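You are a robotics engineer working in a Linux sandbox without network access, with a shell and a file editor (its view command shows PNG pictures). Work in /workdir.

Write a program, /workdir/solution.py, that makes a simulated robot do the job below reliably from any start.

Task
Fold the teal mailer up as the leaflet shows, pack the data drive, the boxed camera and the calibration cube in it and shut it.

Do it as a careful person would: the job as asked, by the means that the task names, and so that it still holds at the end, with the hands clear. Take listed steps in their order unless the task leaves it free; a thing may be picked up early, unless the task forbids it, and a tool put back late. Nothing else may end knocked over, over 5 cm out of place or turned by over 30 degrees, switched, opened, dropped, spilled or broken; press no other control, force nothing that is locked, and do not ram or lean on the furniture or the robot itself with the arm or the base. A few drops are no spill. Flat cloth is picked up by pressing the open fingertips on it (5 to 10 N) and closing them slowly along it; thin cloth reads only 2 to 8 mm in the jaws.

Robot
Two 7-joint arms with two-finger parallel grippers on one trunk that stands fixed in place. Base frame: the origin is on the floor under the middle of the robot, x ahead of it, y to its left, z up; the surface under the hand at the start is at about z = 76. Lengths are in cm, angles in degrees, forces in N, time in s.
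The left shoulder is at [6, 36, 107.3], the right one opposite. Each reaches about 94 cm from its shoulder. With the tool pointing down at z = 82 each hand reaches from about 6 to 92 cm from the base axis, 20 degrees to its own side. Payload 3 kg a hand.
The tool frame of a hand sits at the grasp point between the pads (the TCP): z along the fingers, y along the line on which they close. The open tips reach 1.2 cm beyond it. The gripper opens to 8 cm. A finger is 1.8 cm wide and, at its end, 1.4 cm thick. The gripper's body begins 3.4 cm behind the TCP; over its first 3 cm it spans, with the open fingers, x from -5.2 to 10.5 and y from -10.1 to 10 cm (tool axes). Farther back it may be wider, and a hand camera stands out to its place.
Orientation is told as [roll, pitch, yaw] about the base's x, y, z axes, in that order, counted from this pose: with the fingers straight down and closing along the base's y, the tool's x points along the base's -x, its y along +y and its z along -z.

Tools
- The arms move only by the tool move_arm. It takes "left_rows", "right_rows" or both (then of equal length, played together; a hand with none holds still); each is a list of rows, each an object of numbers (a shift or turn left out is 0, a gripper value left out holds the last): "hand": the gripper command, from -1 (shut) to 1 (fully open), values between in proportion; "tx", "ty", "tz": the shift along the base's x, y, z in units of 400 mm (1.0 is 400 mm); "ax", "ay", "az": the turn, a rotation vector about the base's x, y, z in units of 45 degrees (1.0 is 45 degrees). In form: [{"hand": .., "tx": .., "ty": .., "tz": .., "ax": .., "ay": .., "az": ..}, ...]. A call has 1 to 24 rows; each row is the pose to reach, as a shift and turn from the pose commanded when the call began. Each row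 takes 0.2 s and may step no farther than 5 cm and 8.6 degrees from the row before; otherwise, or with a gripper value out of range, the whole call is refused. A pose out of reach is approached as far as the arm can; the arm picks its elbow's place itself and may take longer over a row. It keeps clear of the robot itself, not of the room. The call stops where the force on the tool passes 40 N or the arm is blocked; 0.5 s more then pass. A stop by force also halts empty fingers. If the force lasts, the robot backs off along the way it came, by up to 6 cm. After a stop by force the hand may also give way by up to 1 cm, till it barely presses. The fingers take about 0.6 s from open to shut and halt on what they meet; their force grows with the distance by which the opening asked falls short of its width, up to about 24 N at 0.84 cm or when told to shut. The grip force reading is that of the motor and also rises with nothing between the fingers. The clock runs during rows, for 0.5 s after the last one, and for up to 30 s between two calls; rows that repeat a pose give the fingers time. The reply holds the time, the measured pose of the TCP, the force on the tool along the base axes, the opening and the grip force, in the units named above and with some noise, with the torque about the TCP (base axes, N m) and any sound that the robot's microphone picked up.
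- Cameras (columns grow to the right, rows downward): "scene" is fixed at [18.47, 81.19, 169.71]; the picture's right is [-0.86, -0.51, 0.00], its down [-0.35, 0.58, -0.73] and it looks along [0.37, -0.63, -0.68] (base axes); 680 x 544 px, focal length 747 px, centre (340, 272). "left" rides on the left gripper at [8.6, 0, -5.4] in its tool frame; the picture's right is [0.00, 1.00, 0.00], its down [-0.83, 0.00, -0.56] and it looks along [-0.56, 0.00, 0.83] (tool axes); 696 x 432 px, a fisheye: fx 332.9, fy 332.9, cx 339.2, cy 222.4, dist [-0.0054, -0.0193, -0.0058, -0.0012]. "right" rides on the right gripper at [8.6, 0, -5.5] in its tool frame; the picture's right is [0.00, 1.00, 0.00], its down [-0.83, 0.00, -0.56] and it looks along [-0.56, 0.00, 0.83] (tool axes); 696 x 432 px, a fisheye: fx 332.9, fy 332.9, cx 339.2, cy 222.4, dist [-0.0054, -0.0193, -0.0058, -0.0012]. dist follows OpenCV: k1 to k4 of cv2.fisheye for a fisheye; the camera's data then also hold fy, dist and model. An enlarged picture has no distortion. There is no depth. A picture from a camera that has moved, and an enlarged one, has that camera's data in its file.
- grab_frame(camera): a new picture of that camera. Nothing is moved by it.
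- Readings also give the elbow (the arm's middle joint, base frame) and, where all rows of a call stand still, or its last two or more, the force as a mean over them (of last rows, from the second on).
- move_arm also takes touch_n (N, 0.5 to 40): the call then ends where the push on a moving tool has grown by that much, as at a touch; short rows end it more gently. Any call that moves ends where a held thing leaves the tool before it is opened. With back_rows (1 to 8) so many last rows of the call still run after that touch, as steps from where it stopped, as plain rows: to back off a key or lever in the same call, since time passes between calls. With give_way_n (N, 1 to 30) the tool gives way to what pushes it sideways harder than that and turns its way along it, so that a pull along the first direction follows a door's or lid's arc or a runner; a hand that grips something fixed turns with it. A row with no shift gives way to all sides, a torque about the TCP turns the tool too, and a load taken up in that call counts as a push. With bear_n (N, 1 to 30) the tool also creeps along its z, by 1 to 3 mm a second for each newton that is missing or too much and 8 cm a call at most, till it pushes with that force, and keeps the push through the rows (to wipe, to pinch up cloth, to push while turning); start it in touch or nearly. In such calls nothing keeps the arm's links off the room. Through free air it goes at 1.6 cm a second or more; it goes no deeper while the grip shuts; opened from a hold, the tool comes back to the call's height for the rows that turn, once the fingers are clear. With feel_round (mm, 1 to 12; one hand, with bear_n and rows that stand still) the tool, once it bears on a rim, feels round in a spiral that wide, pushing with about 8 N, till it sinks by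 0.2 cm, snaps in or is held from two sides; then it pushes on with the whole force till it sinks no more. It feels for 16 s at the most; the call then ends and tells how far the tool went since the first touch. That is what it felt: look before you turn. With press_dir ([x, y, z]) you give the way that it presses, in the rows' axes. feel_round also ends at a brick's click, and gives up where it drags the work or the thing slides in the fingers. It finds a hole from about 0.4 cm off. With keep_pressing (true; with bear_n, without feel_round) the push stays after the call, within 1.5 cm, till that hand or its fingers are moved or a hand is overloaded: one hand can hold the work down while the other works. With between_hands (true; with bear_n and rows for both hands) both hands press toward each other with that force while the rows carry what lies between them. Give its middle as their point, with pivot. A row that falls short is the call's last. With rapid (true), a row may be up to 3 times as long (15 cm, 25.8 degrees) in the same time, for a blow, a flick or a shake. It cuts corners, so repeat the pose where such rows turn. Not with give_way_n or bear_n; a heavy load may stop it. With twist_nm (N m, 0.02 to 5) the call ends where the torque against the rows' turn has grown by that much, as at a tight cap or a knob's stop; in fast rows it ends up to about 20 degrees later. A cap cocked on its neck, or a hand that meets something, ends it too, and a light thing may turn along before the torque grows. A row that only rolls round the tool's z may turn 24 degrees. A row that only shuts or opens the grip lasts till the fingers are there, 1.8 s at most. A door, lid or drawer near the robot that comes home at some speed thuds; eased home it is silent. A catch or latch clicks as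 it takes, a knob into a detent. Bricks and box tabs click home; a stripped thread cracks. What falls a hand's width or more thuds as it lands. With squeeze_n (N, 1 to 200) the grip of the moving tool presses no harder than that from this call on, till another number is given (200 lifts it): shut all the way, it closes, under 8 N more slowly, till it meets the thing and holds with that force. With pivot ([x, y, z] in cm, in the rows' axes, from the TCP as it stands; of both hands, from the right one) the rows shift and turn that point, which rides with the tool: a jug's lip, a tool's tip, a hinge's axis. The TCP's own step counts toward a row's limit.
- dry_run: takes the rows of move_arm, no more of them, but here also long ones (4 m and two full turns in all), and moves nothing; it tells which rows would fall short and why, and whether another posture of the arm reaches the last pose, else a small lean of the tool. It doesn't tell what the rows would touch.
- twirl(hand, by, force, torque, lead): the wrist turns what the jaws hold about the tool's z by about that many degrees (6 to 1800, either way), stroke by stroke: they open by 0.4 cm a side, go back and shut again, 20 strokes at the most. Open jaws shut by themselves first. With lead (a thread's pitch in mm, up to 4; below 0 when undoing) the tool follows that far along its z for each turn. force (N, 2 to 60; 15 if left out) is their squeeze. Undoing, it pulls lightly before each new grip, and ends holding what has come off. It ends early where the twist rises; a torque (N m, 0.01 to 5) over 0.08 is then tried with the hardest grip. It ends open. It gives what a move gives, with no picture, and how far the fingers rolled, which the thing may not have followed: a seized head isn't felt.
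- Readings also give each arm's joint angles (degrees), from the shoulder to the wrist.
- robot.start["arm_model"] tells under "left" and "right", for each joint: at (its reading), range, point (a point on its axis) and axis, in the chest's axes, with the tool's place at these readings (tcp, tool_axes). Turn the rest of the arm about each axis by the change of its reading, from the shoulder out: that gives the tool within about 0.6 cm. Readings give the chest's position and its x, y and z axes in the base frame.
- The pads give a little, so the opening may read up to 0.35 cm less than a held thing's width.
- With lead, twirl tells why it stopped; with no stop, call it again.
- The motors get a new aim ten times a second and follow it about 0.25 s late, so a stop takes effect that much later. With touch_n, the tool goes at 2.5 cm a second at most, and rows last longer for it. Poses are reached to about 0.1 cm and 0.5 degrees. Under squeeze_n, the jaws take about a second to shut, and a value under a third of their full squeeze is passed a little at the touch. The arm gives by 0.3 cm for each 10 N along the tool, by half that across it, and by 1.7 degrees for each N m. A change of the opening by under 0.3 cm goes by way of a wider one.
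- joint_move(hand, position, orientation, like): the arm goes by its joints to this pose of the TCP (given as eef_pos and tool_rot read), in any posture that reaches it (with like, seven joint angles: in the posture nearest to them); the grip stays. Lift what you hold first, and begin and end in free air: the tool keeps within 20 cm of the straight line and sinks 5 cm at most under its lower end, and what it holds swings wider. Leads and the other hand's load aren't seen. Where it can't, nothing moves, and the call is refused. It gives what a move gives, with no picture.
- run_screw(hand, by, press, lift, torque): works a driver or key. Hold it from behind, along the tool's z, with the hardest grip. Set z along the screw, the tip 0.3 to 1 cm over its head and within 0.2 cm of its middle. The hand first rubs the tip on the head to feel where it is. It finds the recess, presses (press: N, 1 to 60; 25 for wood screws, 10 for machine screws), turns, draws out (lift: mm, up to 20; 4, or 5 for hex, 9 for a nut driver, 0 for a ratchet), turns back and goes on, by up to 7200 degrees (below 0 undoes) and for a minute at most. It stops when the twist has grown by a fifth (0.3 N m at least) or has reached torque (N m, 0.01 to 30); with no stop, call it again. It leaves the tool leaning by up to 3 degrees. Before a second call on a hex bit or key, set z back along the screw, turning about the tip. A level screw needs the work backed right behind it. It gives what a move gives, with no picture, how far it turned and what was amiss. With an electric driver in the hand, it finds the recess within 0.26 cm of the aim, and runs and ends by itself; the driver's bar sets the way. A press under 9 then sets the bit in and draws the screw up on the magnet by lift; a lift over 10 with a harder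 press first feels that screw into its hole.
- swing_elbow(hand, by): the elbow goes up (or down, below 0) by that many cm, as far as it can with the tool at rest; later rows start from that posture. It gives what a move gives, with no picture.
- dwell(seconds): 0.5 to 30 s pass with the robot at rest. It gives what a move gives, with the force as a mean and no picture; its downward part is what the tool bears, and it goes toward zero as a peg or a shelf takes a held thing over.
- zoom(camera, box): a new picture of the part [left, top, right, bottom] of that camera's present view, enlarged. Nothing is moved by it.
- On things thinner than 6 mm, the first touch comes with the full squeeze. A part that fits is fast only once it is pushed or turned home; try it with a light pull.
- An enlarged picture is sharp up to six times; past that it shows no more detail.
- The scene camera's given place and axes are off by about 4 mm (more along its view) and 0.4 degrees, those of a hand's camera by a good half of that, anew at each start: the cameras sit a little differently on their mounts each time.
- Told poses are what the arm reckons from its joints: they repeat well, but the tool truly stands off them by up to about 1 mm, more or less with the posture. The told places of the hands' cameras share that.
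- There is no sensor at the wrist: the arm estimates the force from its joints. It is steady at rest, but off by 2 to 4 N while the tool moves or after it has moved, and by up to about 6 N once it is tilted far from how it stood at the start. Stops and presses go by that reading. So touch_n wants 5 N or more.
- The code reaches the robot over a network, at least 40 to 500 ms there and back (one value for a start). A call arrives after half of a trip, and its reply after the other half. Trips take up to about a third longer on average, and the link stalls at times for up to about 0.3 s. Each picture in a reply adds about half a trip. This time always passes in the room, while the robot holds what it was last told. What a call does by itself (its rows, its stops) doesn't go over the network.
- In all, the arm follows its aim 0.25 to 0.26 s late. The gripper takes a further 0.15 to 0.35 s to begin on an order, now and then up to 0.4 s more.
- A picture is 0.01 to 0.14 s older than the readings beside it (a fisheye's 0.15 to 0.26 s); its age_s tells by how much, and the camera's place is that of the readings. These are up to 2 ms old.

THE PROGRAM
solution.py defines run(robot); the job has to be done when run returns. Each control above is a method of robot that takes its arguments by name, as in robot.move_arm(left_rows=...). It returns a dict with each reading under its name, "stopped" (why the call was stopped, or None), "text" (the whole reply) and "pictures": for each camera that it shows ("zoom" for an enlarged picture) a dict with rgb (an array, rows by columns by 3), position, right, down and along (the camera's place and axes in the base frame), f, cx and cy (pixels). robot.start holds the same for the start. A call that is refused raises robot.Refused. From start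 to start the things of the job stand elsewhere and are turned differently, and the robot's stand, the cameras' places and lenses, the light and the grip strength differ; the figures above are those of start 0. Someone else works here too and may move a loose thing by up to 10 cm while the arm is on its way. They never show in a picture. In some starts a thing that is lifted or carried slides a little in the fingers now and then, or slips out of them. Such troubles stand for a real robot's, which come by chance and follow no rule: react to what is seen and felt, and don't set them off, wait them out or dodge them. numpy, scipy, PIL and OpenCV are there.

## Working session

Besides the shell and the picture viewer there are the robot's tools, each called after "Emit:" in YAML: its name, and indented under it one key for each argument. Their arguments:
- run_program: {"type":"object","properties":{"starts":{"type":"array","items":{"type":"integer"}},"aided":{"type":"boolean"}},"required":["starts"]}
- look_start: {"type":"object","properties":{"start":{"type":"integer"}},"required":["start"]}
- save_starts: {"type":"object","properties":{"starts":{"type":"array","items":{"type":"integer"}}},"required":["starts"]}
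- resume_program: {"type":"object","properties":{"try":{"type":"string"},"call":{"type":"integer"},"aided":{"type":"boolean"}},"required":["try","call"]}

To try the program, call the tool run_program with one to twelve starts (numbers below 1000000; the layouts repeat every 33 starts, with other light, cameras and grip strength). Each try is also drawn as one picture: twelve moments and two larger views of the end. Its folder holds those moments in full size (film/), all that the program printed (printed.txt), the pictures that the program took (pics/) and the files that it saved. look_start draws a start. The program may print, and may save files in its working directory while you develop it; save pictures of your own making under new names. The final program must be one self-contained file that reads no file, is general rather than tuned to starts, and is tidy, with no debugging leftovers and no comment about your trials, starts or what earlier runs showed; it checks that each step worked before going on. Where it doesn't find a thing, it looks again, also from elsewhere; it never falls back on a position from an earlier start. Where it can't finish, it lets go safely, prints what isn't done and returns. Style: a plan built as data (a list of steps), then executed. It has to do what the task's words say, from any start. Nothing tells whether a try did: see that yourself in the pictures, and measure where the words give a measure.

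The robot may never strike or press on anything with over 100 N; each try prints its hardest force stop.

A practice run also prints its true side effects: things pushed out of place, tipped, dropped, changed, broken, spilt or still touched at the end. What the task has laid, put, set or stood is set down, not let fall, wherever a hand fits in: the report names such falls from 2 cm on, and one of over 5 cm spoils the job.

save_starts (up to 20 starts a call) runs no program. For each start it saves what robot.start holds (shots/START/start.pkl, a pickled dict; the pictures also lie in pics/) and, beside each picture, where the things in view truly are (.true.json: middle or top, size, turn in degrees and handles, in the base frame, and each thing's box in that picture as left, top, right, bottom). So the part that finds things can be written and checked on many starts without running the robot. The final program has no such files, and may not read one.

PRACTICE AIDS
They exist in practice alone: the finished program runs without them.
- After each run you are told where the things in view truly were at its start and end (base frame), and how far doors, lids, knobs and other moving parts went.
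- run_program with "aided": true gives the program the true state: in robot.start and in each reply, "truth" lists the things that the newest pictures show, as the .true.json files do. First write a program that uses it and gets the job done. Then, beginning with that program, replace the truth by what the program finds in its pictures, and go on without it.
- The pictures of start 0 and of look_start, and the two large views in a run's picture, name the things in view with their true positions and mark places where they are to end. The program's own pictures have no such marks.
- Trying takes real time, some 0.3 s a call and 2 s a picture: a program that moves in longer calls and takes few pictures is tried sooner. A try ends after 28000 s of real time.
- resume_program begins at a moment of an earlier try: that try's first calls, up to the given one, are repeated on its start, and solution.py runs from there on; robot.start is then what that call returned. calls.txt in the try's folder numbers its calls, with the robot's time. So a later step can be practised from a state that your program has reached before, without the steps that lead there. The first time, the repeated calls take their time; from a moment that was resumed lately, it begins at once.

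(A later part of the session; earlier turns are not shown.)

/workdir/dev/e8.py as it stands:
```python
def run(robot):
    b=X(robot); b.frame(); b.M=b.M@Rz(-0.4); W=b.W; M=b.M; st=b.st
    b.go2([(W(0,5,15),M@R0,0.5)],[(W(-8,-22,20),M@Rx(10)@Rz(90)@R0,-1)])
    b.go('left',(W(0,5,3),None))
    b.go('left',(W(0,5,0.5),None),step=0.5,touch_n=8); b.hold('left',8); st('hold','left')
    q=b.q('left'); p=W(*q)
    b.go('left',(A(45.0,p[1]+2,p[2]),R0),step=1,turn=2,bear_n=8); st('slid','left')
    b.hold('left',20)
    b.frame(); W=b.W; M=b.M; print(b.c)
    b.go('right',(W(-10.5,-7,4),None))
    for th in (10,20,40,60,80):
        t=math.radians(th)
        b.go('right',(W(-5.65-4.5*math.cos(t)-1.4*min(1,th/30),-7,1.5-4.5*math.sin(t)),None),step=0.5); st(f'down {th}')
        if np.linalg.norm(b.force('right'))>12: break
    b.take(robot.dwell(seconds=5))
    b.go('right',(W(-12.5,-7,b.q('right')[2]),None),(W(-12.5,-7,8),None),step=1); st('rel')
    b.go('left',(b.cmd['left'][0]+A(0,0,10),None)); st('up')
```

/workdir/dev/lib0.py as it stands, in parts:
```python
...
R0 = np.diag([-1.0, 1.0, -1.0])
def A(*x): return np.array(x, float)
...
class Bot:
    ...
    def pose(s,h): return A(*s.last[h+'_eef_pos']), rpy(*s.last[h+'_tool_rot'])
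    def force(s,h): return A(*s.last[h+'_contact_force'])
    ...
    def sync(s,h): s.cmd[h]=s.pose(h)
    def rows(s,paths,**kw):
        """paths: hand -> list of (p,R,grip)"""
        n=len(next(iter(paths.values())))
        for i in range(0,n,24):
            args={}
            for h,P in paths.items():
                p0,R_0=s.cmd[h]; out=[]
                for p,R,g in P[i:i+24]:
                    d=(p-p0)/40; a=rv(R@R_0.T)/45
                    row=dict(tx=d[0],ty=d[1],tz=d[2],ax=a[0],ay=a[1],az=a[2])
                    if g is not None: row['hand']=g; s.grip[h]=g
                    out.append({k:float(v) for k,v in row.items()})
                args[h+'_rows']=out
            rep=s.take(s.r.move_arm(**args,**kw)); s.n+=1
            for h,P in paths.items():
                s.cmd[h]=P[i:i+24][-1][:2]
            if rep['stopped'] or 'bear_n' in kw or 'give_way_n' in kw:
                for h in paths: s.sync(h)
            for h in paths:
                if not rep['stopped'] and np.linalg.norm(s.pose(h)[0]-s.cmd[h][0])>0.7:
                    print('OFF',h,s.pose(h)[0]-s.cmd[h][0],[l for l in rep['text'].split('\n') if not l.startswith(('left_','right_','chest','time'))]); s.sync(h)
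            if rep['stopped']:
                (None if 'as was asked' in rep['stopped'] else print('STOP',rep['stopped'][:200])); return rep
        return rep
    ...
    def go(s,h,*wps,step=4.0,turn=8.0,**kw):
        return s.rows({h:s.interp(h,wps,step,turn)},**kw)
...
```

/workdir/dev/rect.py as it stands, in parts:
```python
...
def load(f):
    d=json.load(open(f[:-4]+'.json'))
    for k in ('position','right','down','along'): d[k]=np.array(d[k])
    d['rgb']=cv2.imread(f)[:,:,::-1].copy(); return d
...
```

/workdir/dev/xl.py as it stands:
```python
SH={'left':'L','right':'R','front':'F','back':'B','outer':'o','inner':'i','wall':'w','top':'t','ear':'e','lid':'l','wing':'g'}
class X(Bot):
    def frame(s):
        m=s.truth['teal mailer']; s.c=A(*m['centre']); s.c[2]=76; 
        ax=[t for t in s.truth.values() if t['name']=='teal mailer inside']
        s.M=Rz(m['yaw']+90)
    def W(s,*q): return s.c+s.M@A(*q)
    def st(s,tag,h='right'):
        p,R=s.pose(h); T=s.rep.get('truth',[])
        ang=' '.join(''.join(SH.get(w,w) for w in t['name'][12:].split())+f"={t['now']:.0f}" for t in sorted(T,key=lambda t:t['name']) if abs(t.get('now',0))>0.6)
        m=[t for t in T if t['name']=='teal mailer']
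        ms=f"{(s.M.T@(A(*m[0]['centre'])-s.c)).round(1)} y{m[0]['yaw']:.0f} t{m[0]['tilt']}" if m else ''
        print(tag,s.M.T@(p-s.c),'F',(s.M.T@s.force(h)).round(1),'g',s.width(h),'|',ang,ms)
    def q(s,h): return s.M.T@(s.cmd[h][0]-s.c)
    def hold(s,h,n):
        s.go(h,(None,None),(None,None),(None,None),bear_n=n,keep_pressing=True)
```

Emit:
run_program:
  starts: [0]
  aided: true

```text
start 0: the program ran to its end; ended at 26 s after 11 calls; force stops 0; side effects: none; picture: runs/013_start0/film.png
truly, at the start (base frame, cm): teal mailer middle [54.8, 1.2, 76.1], turned -105.0 degrees; data drive middle [54.7, -36.3, 77.3], turned -25.0 degrees; teal mailer inside top [55.1, 1.1, 76.3], turned -105.0 degrees; boxed camera middle [57.4, -29.3, 77.7], turned -18.0 degrees; calibration cube middle [52.2, -42.8, 77.8], turned -9.0 degrees; teal mailer left outer wall middle [58.0, 13.0, 76.1], turned to -0.0 degrees (shut 90.0, open 0.0); teal mailer left back ear middle [65.9, 10.0, 76.1], turned to 0.0 degrees (shut 90.0, open 0.0); teal mailer left wall top middle [58.9, 16.1, 76.1], turned to 0.0 degrees (shut 90.0, open 0.0); teal mailer left inner wall middle [59.7, 19.2, 76.1], turned to 0.0 degrees (shut 90.0, open 0.0); teal mailer left front ear middle [49.7, 14.5, 76.1], turned to -0.0 degrees (shut 90.0, open 0.0); teal mailer back wall middle [63.0, -1.1, 76.1], turned to -0.0 degrees (shut 90.0, open 0.0); teal mailer left lid wing middle [73.9, 6.6, 76.1], turned to 0.0 degrees (shut 90.0, open 0.0); teal mailer front wall middle [46.5, 3.5, 76.1], turned to 0.0 degrees (shut 90.0, open 0.0); teal mailer lid middle [71.1, -3.3, 76.1], turned to -0.0 degrees (shut 90.0, open 0.0); post tray middle [54.7, -36.3, 76.6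], turned -21.0 degrees; teal mailer right back ear middle [59.8, -12.1, 76.1], turned to 0.0 degrees (shut 90.0, open 0.0)
truly, at the end (base frame, cm): teal mailer middle [48.8, 1.6, 76.2], turned -103.0 degrees; data drive middle [54.7, -36.3, 77.3], turned -25.0 degrees; teal mailer inside top [49.2, 1.5, 76.3], turned -103.0 degrees; boxed camera middle [57.4, -29.3, 77.7], turned -18.0 degrees; calibration cube middle [52.2, -42.8, 77.8], turned -9.0 degrees; teal mailer right front ear middle [38.0, -7.7, 76.2], turned to 0.1 degrees (shut 90.0, open 0.0); teal mailer front wall middle [40.5, 3.5, 76.2], turned to 0.0 degrees (shut 90.0, open 0.0); teal mailer left front ear middle [43.2, 14.7, 76.2], turned to 0.0 degrees (shut 90.0, open 0.0); teal mailer left outer wall middle [51.6, 13.5, 76.2], turned to 0.0 degrees (shut 90.0, open 0.0); teal mailer right outer wall middle [46.1, -10.4, 76.2], turned to 0.0 degrees (shut 90.0, open 0.0); teal mailer left wall top middle [52.3, 16.7, 76.2], turned to 0.0 degrees (shut 90.0, open 0.0); teal mailer right wall top middle [45.3, -13.5, 76.2], turned to 0.0 degrees (shut 90.0, open 0.0); teal mailer left inner wall middle [53.0, 19.8, 76.2], turned to -0.0 degrees (shut 90.0, open 0.0); teal mailer right inner wall middle [44.6, -16.6, 76.2], turned to 0.0 degrees (shut 90.0, open 0.0); teal mailer back wall middle [57.2, -0.3, 76.2], turned to -0.0 degrees (shut 90.0, open 0.0); teal mailer left back ear middle [59.6, 10.9, 76.2], turned to 0.0 degrees (shut 90.0, open 0.0)
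truly, parts that move: teal mailer left outer wall turns from 90 (shut) to 0 (open) degrees: -0 at the start, -0 to 0.1 on the way, 0 at the end; teal mailer left back ear turns from 90 (shut) to 0 (open) degrees: 0 at the start, 0 to 0 on the way, 0 at the end; teal mailer left wall top turns from 90 (shut) to 0 (open) degrees: 0 at the start, 0 to 0 on the way, 0 at the end; teal mailer left inner wall turns from 90 (shut) to 0 (open) degrees: 0 at the start, 0 to 0 on the way, -0 at the end; teal mailer left front ear turns from 90 (shut) to 0 (open) degrees: -0 at the start, -0 to -0 on the way, 0 at the end; teal mailer back wall turns from 90 (shut) to 0 (open) degrees: -0 at the start, -0 to -0 on the way, -0 at the end; teal mailer left lid wing turns from 90 (shut) to 0 (open) degrees: 0 at the start, 0 to 0 on the way, 0 at the end; teal mailer front wall turns from 90 (shut) to 0 (open) degrees: 0 at the start, 0 to 0 on the way, 0 at the end
hold [0.08 5.01 1.52] F [-1.2  1.3  8.4] g 6.0 |  [0.  0.  0.1] y-106 t0
slid [-11.     3.91   1.5 ] F [ 6.4 -0.5  6.6] g 5.97 |  [-5.3 -0.6  0.2] y-100 t0
[49.5  2.  76. ]
OFF right [ 0.01 -0.06  0.88] ["right joints allow a turn about the tool's z of: [20.0, -230.0]"]
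down 10 [-10.52  -7.05   1.6 ] F [-2.  -6.  23.9] g 0.0 |  [0.  0.  0.2] y-100 t0
OFF right [-0.07  0.03 -0.9 ] ["right joints allow a turn about the tool's z of: [30.0, -70.0]"]
rel [-12.58  -6.98   7.1 ] F [ 0.9  0.5 -2.1] g 0.0 |  [-0.6 -0.5  0.1] y-103 t0
OFF left [-0.36  0.15 -0.99] ["left joints allow a turn about the tool's z of: [290.0, -80.0]"]
up [-12.54  -6.95   7.08] F [ 1.1  0.4 -0.4] g 0.0 |  [-0.6 -0.5  0.2] y-103 t0
```

```bash
cd /workdir/dev; python3 - <<'E'
s=open('lib0.py').read()
s=s.replace("if not rep['stopped'] and np.linalg.norm(s.pose(h)[0]-s.cmd[h][0])>0.7:","if not rep['stopped'] and np.linalg.norm(s.pose(h)[0]-s.cmd[h][0])>0.3 and np.linalg.norm(s.force(h))<5:")
s=s.replace("'chest','time'))]); s.sync(h)","'chest','time','left joints','right joints'))]); s.sync(h)")
open('lib0.py','w').write(s)
s=open('e8.py').read()
s=s.replace("    b.hold('left',20)\n","""    for k in range(5):
        b.frame()
        if b.c[0]<41.5: break
        b.go('left',(b.cmd['left'][0]+A(0,0,3),None)); b.go('left',(b.W(2,0,3),b.M@R0)); b.go('left',(b.W(2,0,0.5),None),step=0.5,touch_n=6)
        b.go('left',(b.cmd['left'][0]-A(min(6,2*(b.c[0]-41)),0,0),None),step=1,bear_n=4); st('slid','left')
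    b.hold('left',20)
""").replace("R0,-1)])","R0,-1)])").replace("W(-8,-22,20)","W(-12,-26,20)").replace("W(-10.5,-7,4)","W(-10.5,-12,12),None),(W(-10.5,-8,4)").replace(",-7,",",-8,")
open('e8.py','w').write(s)
E
cat lib0.py xl.py e8.py > ../solution.py
```

```text
(no output)
```

Emit:
run_program:
  starts: [0]
  aided: true

```text
start 0: the program ran to its end; ended at 55 s after 29 calls; force stops 2, the hardest at 40 N; side effects: none; picture: runs/014_start0/film.png
truly, at the start (base frame, cm): teal mailer middle [54.8, 1.2, 76.1], turned -105.0 degrees; data drive middle [54.7, -36.3, 77.3], turned -25.0 degrees; teal mailer inside top [55.1, 1.1, 76.3], turned -105.0 degrees; boxed camera middle [57.4, -29.3, 77.7], turned -18.0 degrees; calibration cube middle [52.2, -42.8, 77.8], turned -9.0 degrees; teal mailer left outer wall middle [58.0, 13.0, 76.1], turned to -0.0 degrees (shut 90.0, open 0.0); teal mailer left back ear middle [65.9, 10.0, 76.1], turned to 0.0 degrees (shut 90.0, open 0.0); teal mailer left wall top middle [58.9, 16.1, 76.1], turned to 0.0 degrees (shut 90.0, open 0.0); teal mailer left inner wall middle [59.7, 19.2, 76.1], turned to 0.0 degrees (shut 90.0, open 0.0); teal mailer left front ear middle [49.7, 14.5, 76.1], turned to -0.0 degrees (shut 90.0, open 0.0); teal mailer back wall middle [63.0, -1.1, 76.1], turned to -0.0 degrees (shut 90.0, open 0.0); teal mailer left lid wing middle [73.9, 6.6, 76.1], turned to 0.0 degrees (shut 90.0, open 0.0); teal mailer front wall middle [46.5, 3.5, 76.1], turned to 0.0 degrees (shut 90.0, open 0.0); teal mailer lid middle [71.1, -3.3, 76.1], turned to -0.0 degrees (shut 90.0, open 0.0); post tray middle [54.7, -36.3, 76.6], turned -21.0 degrees; teal mailer right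 back ear middle [59.8, -12.1, 76.1], turned to 0.0 degrees (shut 90.0, open 0.0)
truly, at the end (base frame, cm): teal mailer middle [41.9, 1.8, 76.1], turned -98.0 degrees; data drive middle [54.7, -36.3, 77.3], turned -25.0 degrees; teal mailer inside top [42.2, 1.7, 76.3], turned -98.0 degrees; boxed camera middle [57.4, -29.3, 77.7], turned -18.0 degrees; teal mailer right front ear middle [31.9, -8.4, 76.2], turned to -0.0 degrees (shut 90.0, open 0.0); teal mailer front wall middle [33.4, 3.0, 76.2], turned to 1.1 degrees (shut 90.0, open 0.0); teal mailer back wall middle [50.3, 0.5, 76.1], turned to -0.0 degrees (shut 90.0, open 0.0); teal mailer right outer wall middle [40.1, -10.4, 76.2], turned to 0.0 degrees (shut 90.0, open 0.0); teal mailer right wall top middle [39.6, -13.6, 76.2], turned to -0.0 degrees (shut 90.0, open 0.0); teal mailer left outer wall middle [43.6, 13.9, 76.2], turned to 0.1 degrees (shut 90.0, open 0.0); teal mailer left front ear middle [35.2, 14.4, 76.2], turned to 0.1 degrees (shut 90.0, open 0.0); teal mailer right inner wall middle [39.1, -16.7, 76.2], turned to 0.0 degrees (shut 90.0, open 0.0); teal mailer right back ear middle [48.5, -10.8, 76.2], turned to 0.2 degrees (shut 90.0, open 0.0); teal mailer left back ear middle [51.8, 11.9, 76.2], turned to 0.3 degrees (shut 90.0, open 0.0); teal mailer left wall top middle [44.1, 17.1, 76.2], turned to 0.0 degrees (shut 90.0, open 0.0); teal mailer lid middle [58.6, -0.7, 76.2], turned to 0.1 degrees (shut 90.0, open 0.0)
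truly, parts that move: teal mailer left outer wall turns from 90 (shut) to 0 (open) degrees: -0 at the start, -0 to 0.5 on the way, 0.1 at the end; teal mailer left back ear turns from 90 (shut) to 0 (open) degrees: 0 at the start, 0 to 0.3 on the way, 0.3 at the end; teal mailer left wall top turns from 90 (shut) to 0 (open) degrees: 0 at the start, 0 to 0 on the way, 0 at the end; teal mailer left inner wall turns from 90 (shut) to 0 (open) degrees: 0 at the start, 0 to 0 on the way, -0 at the end; teal mailer left front ear turns from 90 (shut) to 0 (open) degrees: -0 at the start, -0 to 0.1 on the way, 0.1 at the end; teal mailer back wall turns from 90 (shut) to 0 (open) degrees: -0 at the start, -0.8 to -0 on the way, -0 at the end; teal mailer left lid wing turns from 90 (shut) to 0 (open) degrees: 0 at the start, 0 to 0 on the way, 0 at the end; teal mailer front wall turns from 90 (shut) to 0 (open) degrees: 0 at the start, -13.7 to 1.1 on the way, 1.1 at the end
hold [0.09 4.94 1.5 ] F [-0.6 -1.5  8.5] g 5.97 |  [0.  0.  0.1] y-105 t0
slid [-10.99   3.94   1.5 ] F [ 7.9  0.3 10.4] g 6.0 |  [-4.6 -0.5  0.2] y-100 t0
OFF left [-0.26  0.15 -0.63] []
slid [-3.91 -1.15  1.52] F [ 3.  -1.2  3.5] g 6.0 |  [-2.2 -0.4  0.1] y-100 t0
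slid [-3.91 -1.02  1.53] F [ 5.2 -0.7  1.9] g 6.0 |  [-2.  -0.6  0.1] y-99 t0
OFF left [-0.04  0.03 -0.33] []
slid [-3.78 -0.97  1.52] F [4.7 0.5 4.8] g 5.97 |  [-2.6 -0.4  0.1] y-99 t0
OFF left [-0.15  0.04 -0.28] []
slid [-2.46 -0.73  1.5 ] F [6.2 2.2 5. ] g 6.0 |  [-2.  -0.4  0.1] y-99 t0
[41.3  1.7 76. ]
STOP stopped in row 8 (left hand): the force on the tool passed its limit at 40 N (the readings are from after the stop); the commanded pose is now the measured one
STOP stopped in row 10 (right hand): the force on the tool passed its limit at 40 N (the readings are from after the stop) (hand on the other arm); the commanded pose is now the measured one
down 10 [-10.63  -9.32   4.67] F [-0.4 -0.5  1. ] g 1.41 |  [0.3 0.1 0.1] y-98 t0
down 20 [-10.94  -8.14   0.15] F [-6.  -4.4  6. ] g 0.0 | Bw=-1 Fw=-8 [0.5 0.2 0.3] y-98 t5
down 40 [-10.72  -8.03  -1.07] F [-7.3 -5.   9. ] g 0.0 | Bw=-1 Fw=-14 [0.4 0.2 0.5] y-98 t9
OFF right [-0.02  0.01 -0.9 ] ['right hand out of reach, approached as far as the arm can: row 13 (row 13: the arm would meet the other arm; short by 0.9 cm and 0.0 degrees)', 'stops so far: 2, the hardest at 40 N']
rel [-12.52  -8.     7.1 ] F [-0.1  0.7 -0.7] g 0.0 | Fw=1 [0.6 0.2 0.1] y-98 t0
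OFF left [0.27 0.35 0.04] ['stops so far: 2, the hardest at 40 N']
up [-12.5   -7.98   7.11] F [ 0.  -0.1 -0.6] g 0.0 | Fw=1 [0.6 0.2 0.1] y-98 t0
```

```bash
cd /workdir/dev; cat > /tmp/c.py <<'E'
import json,numpy as np,collections
S=[]
for s in range(20):
    T={}
    for c in ('scene','left','right'):
        for t in json.load(open(f'/workdir/shots/{s}/pics/000_{c}.true.json'))['things']: T[t['name']]=t
    S.append(T)
def R(a): return np.array([[np.cos(a),-np.sin(a)],[np.sin(a),np.cos(a)]])
yaw=[np.radians(T['teal mailer']['yaw']+90) for T in S]
for it in range(5):
    acc=collections.defaultdict(list)
    for T,a in zip(S,yaw):
        c=np.array(T['teal mailer']['centre'][:2])
        for n,t in T.items():
            if 'pivot' in t:
                for k in ('pivot','centre'): acc[n,k].append((np.array(t[k][:2])-c)@R(a))
    mean={k:np.mean(v,0) for k,v in acc.items()}
    for i,T in enumerate(S):
        c=np.array(T['teal mailer']['centre'][:2])
        P=np.array([mean[n,k] for n,t in T.items() if 'pivot' in t for k in ('pivot','centre')]); Q=np.array([np.array(t[k][:2])-c for n,t in T.items() if 'pivot' in t for k in ('pivot','centre')])
        yaw[i]=np.arctan2((P[:,0]*Q[:,1]-P[:,1]*Q[:,0]).sum(),(P*Q).sum())
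for k in sorted(mean):
    if k[1]=='pivot': print(k[0],mean[k].round(2),mean[k[0],'centre'].round(2),len(acc[k]))
print(np.degrees(yaw).round(2))
E
python3 /tmp/c.py
```

```text
teal mailer back wall [5.65 0.  ] [ 8.57 -0.  ] 20
teal mailer front wall [-5.66 -0.  ] [-8.53  0.01] 19
teal mailer left back ear [8.61 8.99] [ 8.41 11.48] 17
teal mailer left front ear [-8.64  8.99] [-8.43 11.47] 16
teal mailer left inner wall [-0.   15.82] [-1.000e-02  1.865e+01] 13
teal mailer left lid wing [16.78  8.16] [17.03 10.32] 9
teal mailer left outer wall [0.01 9.34] [-0.   12.25] 18
teal mailer left wall top [-0.02 15.13] [ 0.   15.47] 15
teal mailer lid [ 1.146e+01 -1.000e-02] [16.94  0.  ] 7
teal mailer right back ear [ 8.61 -8.99] [  8.42 -11.48] 12
teal mailer right front ear [-8.64 -8.96] [ -8.4  -11.46] 12
teal mailer right inner wall [-1.000e-02 -1.579e+01] [-1.000e-02 -1.864e+01] 4
teal mailer right lid wing [16.79 -8.16] [ 17.08 -10.28] 4
teal mailer right outer wall [-0.02 -9.32] [ -0.   -12.24] 17
teal mailer right wall top [  0.   -15.13] [-1.000e-02 -1.545e+01] 11
[-15.41 -30.71   4.87 -23.28   1.01 -30.18   4.56 -24.89  -5.11   4.74
  -7.3    3.88   4.12   9.5  -38.35   1.33  -7.63  18.09   0.29 -30.47]
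```

```bash
cd /workdir; ls; ls dev runs; cat dev/lib0.py; cat dev/xl.py; cat dev/rect.py dev/mont.py
```

```text
dev
pics
runs
shots
solution.py
start0
dev:
e1.py
e2.py
e3.py
e4.py
e4b.py
e5.py
e6.py
e7.py
e8.py
lib0.py
mont.py
rect.py
xl.py

runs:
002_start0
003_start0
004_start0
005_start0
006_start0
007_start0
008_start0
009_start0
010_start0
011_start0
012_start0
013_start0
014_start0
import math, pickle
import numpy as np, cv2
from scipy.spatial.transform import Rotation as Rot
np.set_printoptions(precision=2, suppress=True, linewidth=160)
R0 = np.diag([-1.0, 1.0, -1.0])
def A(*x): return np.array(x, float)
def unit(v):
    v=np.asarray(v,float); return v/np.linalg.norm(v)
def rot(axis, deg): return Rot.from_rotvec(unit(axis)*math.radians(deg)).as_matrix()
def Rx(d): return rot((1,0,0),d)
def Ry(d): return rot((0,1,0),d)
def Rz(d): return rot((0,0,1),d)
def rpy(r,p,y): return Rz(y)@Ry(p)@Rx(r)@R0
def to_rpy(R): return Rot.from_matrix(R@R0).as_euler('xyz',degrees=True)
def rv(R): return Rot.from_matrix(R).as_rotvec(degrees=True)
class Bot:
    def __init__(s, robot):
        s.r=robot; s.last=robot.start; s.cmd={}; s.grip={}; s.truth={}; s.n=0
        for h in ('left','right'):
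            s.sync(h); s.grip[h]=min(1,s.last[h+'_grip_width']/4-1)
        s.take(robot.start)
    def take(s,rep):
        if 'left_eef_pos' in rep: s.last=rep
        for t in rep.get('truth',[]) or []: s.truth[t['name']]=t
        s.rep=rep
        return rep
    def pose(s,h): return A(*s.last[h+'_eef_pos']), rpy(*s.last[h+'_tool_rot'])
    def force(s,h): return A(*s.last[h+'_contact_force'])
    def width(s,h): return s.last[h+'_grip_width']
    def sync(s,h): s.cmd[h]=s.pose(h)
    def rows(s,paths,**kw):
        """paths: hand -> list of (p,R,grip)"""
        n=len(next(iter(paths.values())))
        for i in range(0,n,24):
            args={}
            for h,P in paths.items():
                p0,R_0=s.cmd[h]; out=[]
                for p,R,g in P[i:i+24]:
                    d=(p-p0)/40; a=rv(R@R_0.T)/45
                    row=dict(tx=d[0],ty=d[1],tz=d[2],ax=a[0],ay=a[1],az=a[2])
                    if g is not None: row['hand']=g; s.grip[h]=g
                    out.append({k:float(v) for k,v in row.items()})
                args[h+'_rows']=out
            rep=s.take(s.r.move_arm(**args,**kw)); s.n+=1
            for h,P in paths.items():
                s.cmd[h]=P[i:i+24][-1][:2]
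            if rep['stopped'] or 'bear_n' in kw or 'give_way_n' in kw:
                for h in paths: s.sync(h)
            for h in paths:
                if not rep['stopped'] and np.linalg.norm(s.pose(h)[0]-s.cmd[h][0])>0.3 and np.linalg.norm(s.force(h))<5:
                    print('OFF',h,s.pose(h)[0]-s.cmd[h][0],[l for l in rep['text'].split('\n') if not l.startswith(('left_','right_','chest','time','left joints','right joints'))]); s.sync(h)
            if rep['stopped']:
                (None if 'as was asked' in rep['stopped'] else print('STOP',rep['stopped'][:200])); return rep
        return rep
    def interp(s,h,wps,step=4.0,turn=8.0):
        p0,R_0=s.cmd[h]; out=[]
        for w in wps:
            p,R=w[0],w[1]; g=w[2] if len(w)>2 else None
            p=p0 if p is None else np.asarray(p,float); R=R_0 if R is None else R
            a=rv(R@R_0.T); n=max(1,math.ceil(np.linalg.norm(p-p0)/step-1e-6),math.ceil(np.linalg.norm(a)/turn-1e-6))
            for k in range(1,n+1):
                out.append((p0+(p-p0)*k/n,Rot.from_rotvec(a*k/n,degrees=True).as_matrix()@R_0,g))
            p0,R_0=p,R
        return out
    def go(s,h,*wps,step=4.0,turn=8.0,**kw):
        return s.rows({h:s.interp(h,wps,step,turn)},**kw)
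    def go2(s,L,R,step=4.0,turn=8.0,**kw):
        a=s.interp('left',L,step,turn); b=s.interp('right',R,step,turn)
        n=max(len(a),len(b)); a+= [a[-1]]*(n-len(a)); b+=[b[-1]]*(n-len(b))
        return s.rows({'left':a,'right':b},**kw)
    def hand(s,h,w,**kw):
        return s.go(h,(None,None,w/4-1),**kw)
    def pic(s,cam): return s.take(s.r.grab_frame(camera=cam))['pictures'][cam]
    def zoom(s,cam,box): return s.take(s.r.zoom(camera=cam,box=[int(round(min(max(x,0),m))) for x,m in zip(box,((680,544) if cam=='scene' else (696,432))*2)]))['pictures']['zoom']
    def angles(s):
        return ' '.join(f"{k[12:].replace(' ','_')}={t['now']:.0f}" for k,t in s.truth.items() if 'now' in t)
def project(pic,P):
    P=np.atleast_2d(P)-pic['position']
    x,y,z=P@pic['right'],P@pic['down'],P@pic['along']
    if pic.get('model')=='fisheye':
        r=np.hypot(x,y)+1e-9; t=np.arctan2(r,z); k=pic['dist']
        td=t*(1+k[0]*t**2+k[1]*t**4+k[2]*t**6+k[3]*t**8)
        return np.c_[pic['cx']+pic['f']*td*x/r,pic['cy']+pic.get('fy',pic['f'])*td*y/r]
    return np.c_[pic['cx']+pic['f']*x/z,pic['cy']+pic['f']*y/z]
SH={'left':'L','right':'R','front':'F','back':'B','outer':'o','inner':'i','wall':'w','top':'t','ear':'e','lid':'l','wing':'g'}
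class X(Bot):
    def frame(s):
        m=s.truth['teal mailer']; s.c=A(*m['centre']); s.c[2]=76; 
        ax=[t for t in s.truth.values() if t['name']=='teal mailer inside']
        s.M=Rz(m['yaw']+90)
    def W(s,*q): return s.c+s.M@A(*q)
    def st(s,tag,h='right'):
        p,R=s.pose(h); T=s.rep.get('truth',[])
        ang=' '.join(''.join(SH.get(w,w) for w in t['name'][12:].split())+f"={t['now']:.0f}" for t in sorted(T,key=lambda t:t['name']) if abs(t.get('now',0))>0.6)
        m=[t for t in T if t['name']=='teal mailer']
        ms=f"{(s.M.T@(A(*m[0]['centre'])-s.c)).round(1)} y{m[0]['yaw']:.0f} t{m[0]['tilt']}" if m else ''
        print(tag,s.M.T@(p-s.c),'F',(s.M.T@s.force(h)).round(1),'g',s.width(h),'|',ang,ms)
    def q(s,h): return s.M.T@(s.cmd[h][0]-s.c)
    def hold(s,h,n):
        s.go(h,(None,None),(None,None),(None,None),bear_n=n,keep_pressing=True)
from lib0 import *
import json,sys
def load(f):
    d=json.load(open(f[:-4]+'.json'))
    for k in ('position','right','down','along'): d[k]=np.array(d[k])
    d['rgb']=cv2.imread(f)[:,:,::-1].copy(); return d
def rect(pic,c,M,ur,vr,res=30,z=0.3):
    us=np.arange(ur[1],ur[0],-1/res); vs=np.arange(vr[1],vr[0],-1/res)
    U,V=np.meshgrid(us,vs,indexing='ij')
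    P=c+np.c_[U.ravel(),V.ravel(),np.full(U.size,z)]@M.T
    q=project(pic,P).astype(np.float32).reshape(U.shape+(2,))
    return cv2.remap(pic['rgb'],q[...,0],q[...,1],cv2.INTER_CUBIC)
if __name__=='__main__':
    pic=load('../runs/003_start0/pics/003_zoom.png'); print({k:v for k,v in pic.items() if k!='rgb'})
    im=rect(pic,A(54.8,1.2,76),Rz(-15.4),(-13,29),(-23,23))
    for u in range(-12,29,2):
        y=int((29-u)*30); cv2.line(im,(0,y),(12,y),(255,255,255)); cv2.putText(im,str(u),(14,y+4),0,0.45,(255,255,255))
        for v in range(-22,23,2): cv2.circle(im,(int((23-v)*30),y),1,(255,255,255),-1)
    for v in range(-22,23,2):
        x=int((23-v)*30); cv2.putText(im,str(v),(x-8,14),0,0.45,(255,255,255))
    cv2.imwrite('/tmp/m.png',im[:,:,::-1])
import sys
from PIL import Image
out=sys.argv[1]; cols=int(sys.argv[2]); w=int(sys.argv[3]); fs=sys.argv[4:]
ims=[Image.open(f).convert('RGB') for f in fs]
ims=[i.resize((w,int(i.height*w/i.width)),Image.LANCZOS) for i in ims]
h=max(i.height for i in ims); rows=(len(ims)+cols-1)//cols
W=Image.new('RGB',(w*cols,h*rows))
for k,i in enumerate(ims): W.paste(i,(w*(k%cols),h*(k//cols)))
W.save(out)
```

View /workdir/start0/pics/000_scene.png

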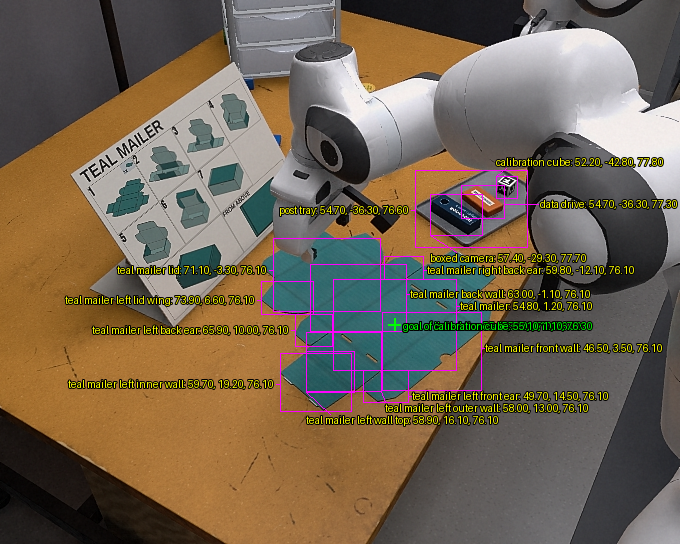

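```bash
cd /workdir; for f in e4 e4b e5 e6 e7 e8; do echo "=== $f"; cat dev/$f.py; done; ls runs/003_start0/pics runs/002_start0/pics; python -c "import mujoco; print(mujoco.__version__)"
```

```text
=== e4
def run(robot):
    b=X(robot); b.frame(); b.M=b.M@Rz(-0.4); W=b.W; M=b.M; st=b.st
    RL=M@Rx(-20)@Rz(-90)@R0
    RR=M@Rz(90)@R0
    U=-8.4
    b.go2([(W(U,6,15),RL,-0.3)],[(W(U,-16,15),RR,-1)])
    b.go('left',(W(U,6,3),None))
    b.go('left',(W(U,6,0.5),None),step=0.5,touch_n=10); b.hold('left',20); st('hold','left')
    b.go('right',(W(U,-15.6,2.5),None))
    b.go('right',(W(U,-15.6,0.5),None),step=0.3,touch_n=5); st(' table')
    q=b.q('right')
    for k in range(8):
        q[1]+=0.15; b.go('right',(W(*q),None))
        if (M.T@b.force('right'))[1]<-6: break
    st('push')
    q0=q.copy(); L=5.2
    def arc(th):
        t=math.radians(th); return q0+A(0,L*(1-math.cos(t))-0.15*math.sin(t),L*math.sin(t)*0.97)
    b.go('right',*[(W(*arc(th)),None) for th in range(3,31,3)]); st('30')
    b.go('right',*[(W(*arc(th)),None) for th in range(33,56,3)]); st('55')
    def over(th,r=4.0):
        t=math.radians(th); return A(U,-9-r*math.cos(t)-0.15*math.sin(t)-0.9,0.15+r*math.sin(t)-0.15*math.cos(t)+1.2)
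    b.go('right',(W(*over(90)),None),step=0.3); st('90')
    b.go('right',(W(*(over(90)+A(0,-1,0))),None),step=0.3); st('back1')
    b.go('right',(W(*(over(90)+A(0,-2,0))),None),step=0.3); st('back2')
    b.go('right',(W(*(over(90)+A(0,-4.5,0))),None),step=0.3); st('back4')
    b.take(robot.dwell(seconds=10)); st('10s')
    b.pic('scene')
    for top in (105,120,140,160,175):
        b.go('right',*[(W(*over(th)),None) for th in range(90,top+1,5)],step=0.5); st(f'to {top}')
        b.go('right',*[(W(*over(th)),None) for th in range(top,89,-5)],(W(*(over(90)+A(0,-3,0))),None),step=0.5); st('rel')
    b.take(robot.dwell(seconds=20)); st('20s')
    b.pic('scene'); st('pic')
=== e4b
def run(robot):
    b=X(robot); b.c=A(54.8,1.2,76); b.M=Rz(-15.4); W=b.W; M=b.M; st=b.st
    RL=M@Rx(-20)@Rz(-90)@R0
    RR=M@Rz(90)@R0
    U=-8.4
    q=b.q('right'); q[2]+=0.05
    for k in range(10):
        q[1]+=0.1; b.go('right',(W(*q),None)); st('p')
        if (M.T@b.force('right'))[1]<-6: break
    else: return
    q0=q.copy(); L=5.2
    def arc(th):
        t=math.radians(th); return q0+A(0,L*(1-math.cos(t))-0.15*math.sin(t),L*math.sin(t)*0.97)
    b.go('right',*[(W(*arc(th)),None) for th in range(3,31,3)]); st('30')
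    b.go('right',*[(W(*arc(th)),None) for th in range(33,56,3)]); st('55')
    def over(th,r=4.0):
        t=math.radians(th); return A(U,-9-r*math.cos(t)-0.15*math.sin(t)-0.9,0.15+r*math.sin(t)-0.15*math.cos(t)+1.2)
    b.go('right',(W(*over(90)),None),step=0.3); st('90')
    b.go('right',(W(*(over(90)+A(0,-1,0))),None),step=0.3); st('back1')
    b.go('right',(W(*(over(90)+A(0,-2,0))),None),step=0.3); st('back2')
    b.go('right',(W(*(over(90)+A(0,-4.5,0))),None),step=0.3); st('back4')
    b.take(robot.dwell(seconds=10)); st('10s')
    b.pic('scene')
    for top in (105,120,140,160,175):
        b.go('right',*[(W(*over(th)),None) for th in range(90,top+1,5)],step=0.5); st(f'to {top}')
        b.go('right',*[(W(*over(th)),None) for th in range(top,89,-5)],(W(*(over(90)+A(0,-3,0))),None),step=0.5); st('rel')
    b.take(robot.dwell(seconds=20)); st('20s')
    b.pic('scene'); st('pic')
=== e5
def run(robot):
    b=X(robot); b.c=A(54.8,1.15,76); b.M=Rz(-15.4); W=b.W; M=b.M; st=b.st
    U=-8.4; L=5.2
    ang=lambda: b.truth['teal mailer right front ear']['now']
    def edge(th,up):
        t=math.radians(th); return A(U,-9-L*math.cos(t)-0.15*math.sin(t)-0.9,0.15+L*math.sin(t)-0.15*math.cos(t)+1.2-up)
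    def over(th,r=4.0):
        t=math.radians(th); return A(U,-9-r*math.cos(t)-0.15*math.sin(t)-0.9,0.15+r*math.sin(t)-0.15*math.cos(t)+1.2)
    b.go('right',(W(U,-15,5.5),None))
    for top in (90,110,130,150,170,170):
        a=ang()
        if a<75:
            b.go('right',(W(*(edge(a,1.6)+A(0,-0.7,0))),None),step=1)
            b.go('right',*[(W(*edge(th,1.6-0.4*(th-a)/(90-a))),None) for th in np.linspace(a,90,9)],step=0.7)
        else: b.go('right',(W(*over(90)),None),step=1)
        st('90')
        b.go('right',*[(W(*over(th)),None) for th in range(90,top+1,10)],step=0.7); st(f'to {top}')
        b.go('right',*[(W(*over(th)),None) for th in range(top,89,-10)],(W(*(over(90)+A(0,-5,0))),None),step=0.7); st('rel')
    b.take(robot.dwell(seconds=20)); st('20s')
=== e6
def run(robot):
    b=X(robot); b.c=A(54.8,1.15,76); b.M=Rz(-15.4); W=b.W; M=b.M; st=b.st
    U=-8.4; L=5.2
    ang=lambda: b.truth['teal mailer right front ear']['now']
    def edge(th,up):
        t=math.radians(th); return A(U,-9-L*math.cos(t)-0.15*math.sin(t)-0.9,0.15+L*math.sin(t)-0.15*math.cos(t)+1.2-up)
    def over(th,r=4.0,s=1):
        t=math.radians(th); return A(U,-9-r*math.cos(t)-s*(0.15*math.sin(t)+0.9),0.15+r*math.sin(t)-s*0.15*math.cos(t)+1.2)
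    b.go('right',(W(U,-15,5.5),None))
    for top,dw,pr in ((130,0,0),(130,3,0),(130,20,0),(150,10,0),(180,0,0),(180,5,1)):
        a=ang()
        if a<75:
            b.go('right',(W(*(edge(a,1.6)+A(0,-0.7,0))),None),step=1)
            b.go('right',*[(W(*edge(th,1.6-0.4*(th-a)/(90-a))),None) for th in np.linspace(a,90,9)],step=0.7)
        else: b.go('right',(W(*over(90)),None),step=1)
        b.go('right',*[(W(*over(th)),None) for th in range(90,min(top,175)+1,5)],step=0.7)
        if top==180: b.go('right',(W(U,-5.9,1.8),None))
        if pr: b.go('right',(W(U,-7.5,2.8),None));b.go('right',(None,None),(None,None),bear_n=20)
        if dw: b.take(robot.dwell(seconds=dw))
        st(f'to {top} {dw}')
        b.go('right',*[(W(*over(th)),None) for th in range(min(top,170),89,-10)],(W(*(over(90)+A(0,-5,0))),None),step=0.7); st('rel')
    # bend back from the inside
    for low in (80,65,45):
        b.go('right',(W(U,b.q('right')[1],9),None),(W(U,-4.5,9),None),(W(U,-4.5,5.0),None))
        b.go('right',*[(W(*over(th,3.8,-1)),None) for th in range(110,low-1,-5)],step=0.7); st(f'back to {low}')
        b.go('right',*[(W(*over(th,3.8,-1)),None) for th in range(low,111,10)],(W(U,-4.5,5.0),None),step=0.7); st('rel')
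=== e7
def run(robot):
    b=X(robot)
    for cam,oth,sg in (('left','right',1),('right','left',-1)):
        Rc=Rx(-90*sg)@Rz(-90*sg)@Ry(34)@R0
        Rc=Rx(-56*sg)@Rz(-90*sg)@R0
        pc=A(60,sg*22,107); po=A(55,-sg*16,98)
        T={cam:[(pc,Rx(-85*sg)@Ry(25)@R0)],oth:[(po,R0,-1)]}
        b.go2([(A(55,25,105),R0)],[(A(55,-25,105),R0)])
        b.go2(T['left'],T['right'])
        for yaw in (0,90*sg):
            b.go(oth,(None,Rz(yaw)@R0))
            p=b.pic(cam); q=project(p,b.pose(oth)[0]+A(0,0,10))[0]
            z=b.zoom(cam,[q[0]-130,q[1]-130,q[0]+130,q[1]+130])
            pickle.dump((z,b.pose(oth),b.last[oth+'_joint angles']),open(f'hand_{oth}_{abs(yaw)}.pkl','wb'))
=== e8
def run(robot):
    b=X(robot); b.frame(); b.M=b.M@Rz(-0.4); W=b.W; M=b.M; st=b.st
    b.go2([(W(0,5,15),M@R0,0.5)],[(W(-12,-26,20),M@Rx(10)@Rz(90)@R0,-1)])
    b.go('left',(W(0,5,3),None))
    b.go('left',(W(0,5,0.5),None),step=0.5,touch_n=8); b.hold('left',8); st('hold','left')
    q=b.q('left'); p=W(*q)
    b.go('left',(A(45.0,p[1]+2,p[2]),R0),step=1,turn=2,bear_n=8); st('slid','left')
    for k in range(5):
        b.frame()
        if b.c[0]<41.5: break
        b.go('left',(b.cmd['left'][0]+A(0,0,3),None)); b.go('left',(b.W(2,0,3),b.M@R0)); b.go('left',(b.W(2,0,0.5),None),step=0.5,touch_n=6)
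        b.go('left',(b.cmd['left'][0]-A(min(6,2*(b.c[0]-41)),0,0),None),step=1,bear_n=4); st('slid','left')
    b.hold('left',20)
    b.frame(); W=b.W; M=b.M; print(b.c)
    b.go('right',(W(-10.5,-12,12),None),(W(-10.5,-8,4),None))
    for th in (10,20,40,60,80):
        t=math.radians(th)
        b.go('right',(W(-5.65-4.5*math.cos(t)-1.4*min(1,th/30),-8,1.5-4.5*math.sin(t)),None),step=0.5); st(f'down {th}')
        if np.linalg.norm(b.force('right'))>12: break
    b.take(robot.dwell(seconds=5))
    b.go('right',(W(-12.5,-8,b.q('right')[2]),None),(W(-12.5,-8,8),None),step=1); st('rel')
    b.go('left',(b.cmd['left'][0]+A(0,0,10),None)); st('up')
runs/002_start0/pics:
000_left.json
000_left.png
000_right.json
000_right.png
000_scene.json
000_scene.png
001_zoom.json
001_zoom.png
002_zoom.json
002_zoom.png
003_zoom.json
003_zoom.png
004_zoom.json
004_zoom.png
005_zoom.json
005_zoom.png

runs/003_start0/pics:
000_left.json
000_left.png
000_right.json
000_right.png
000_scene.json
000_scene.png
002_left.json
002_left.png
003_zoom.json
003_zoom.png
004_scene.json
004_scene.png
006_left.json
006_left.png
007_zoom.json
007_zoom.png
010_left.json
010_left.png
011_zoom.json
011_zoom.png
013_zoom.json
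013_zoom.png
3.10.0
```

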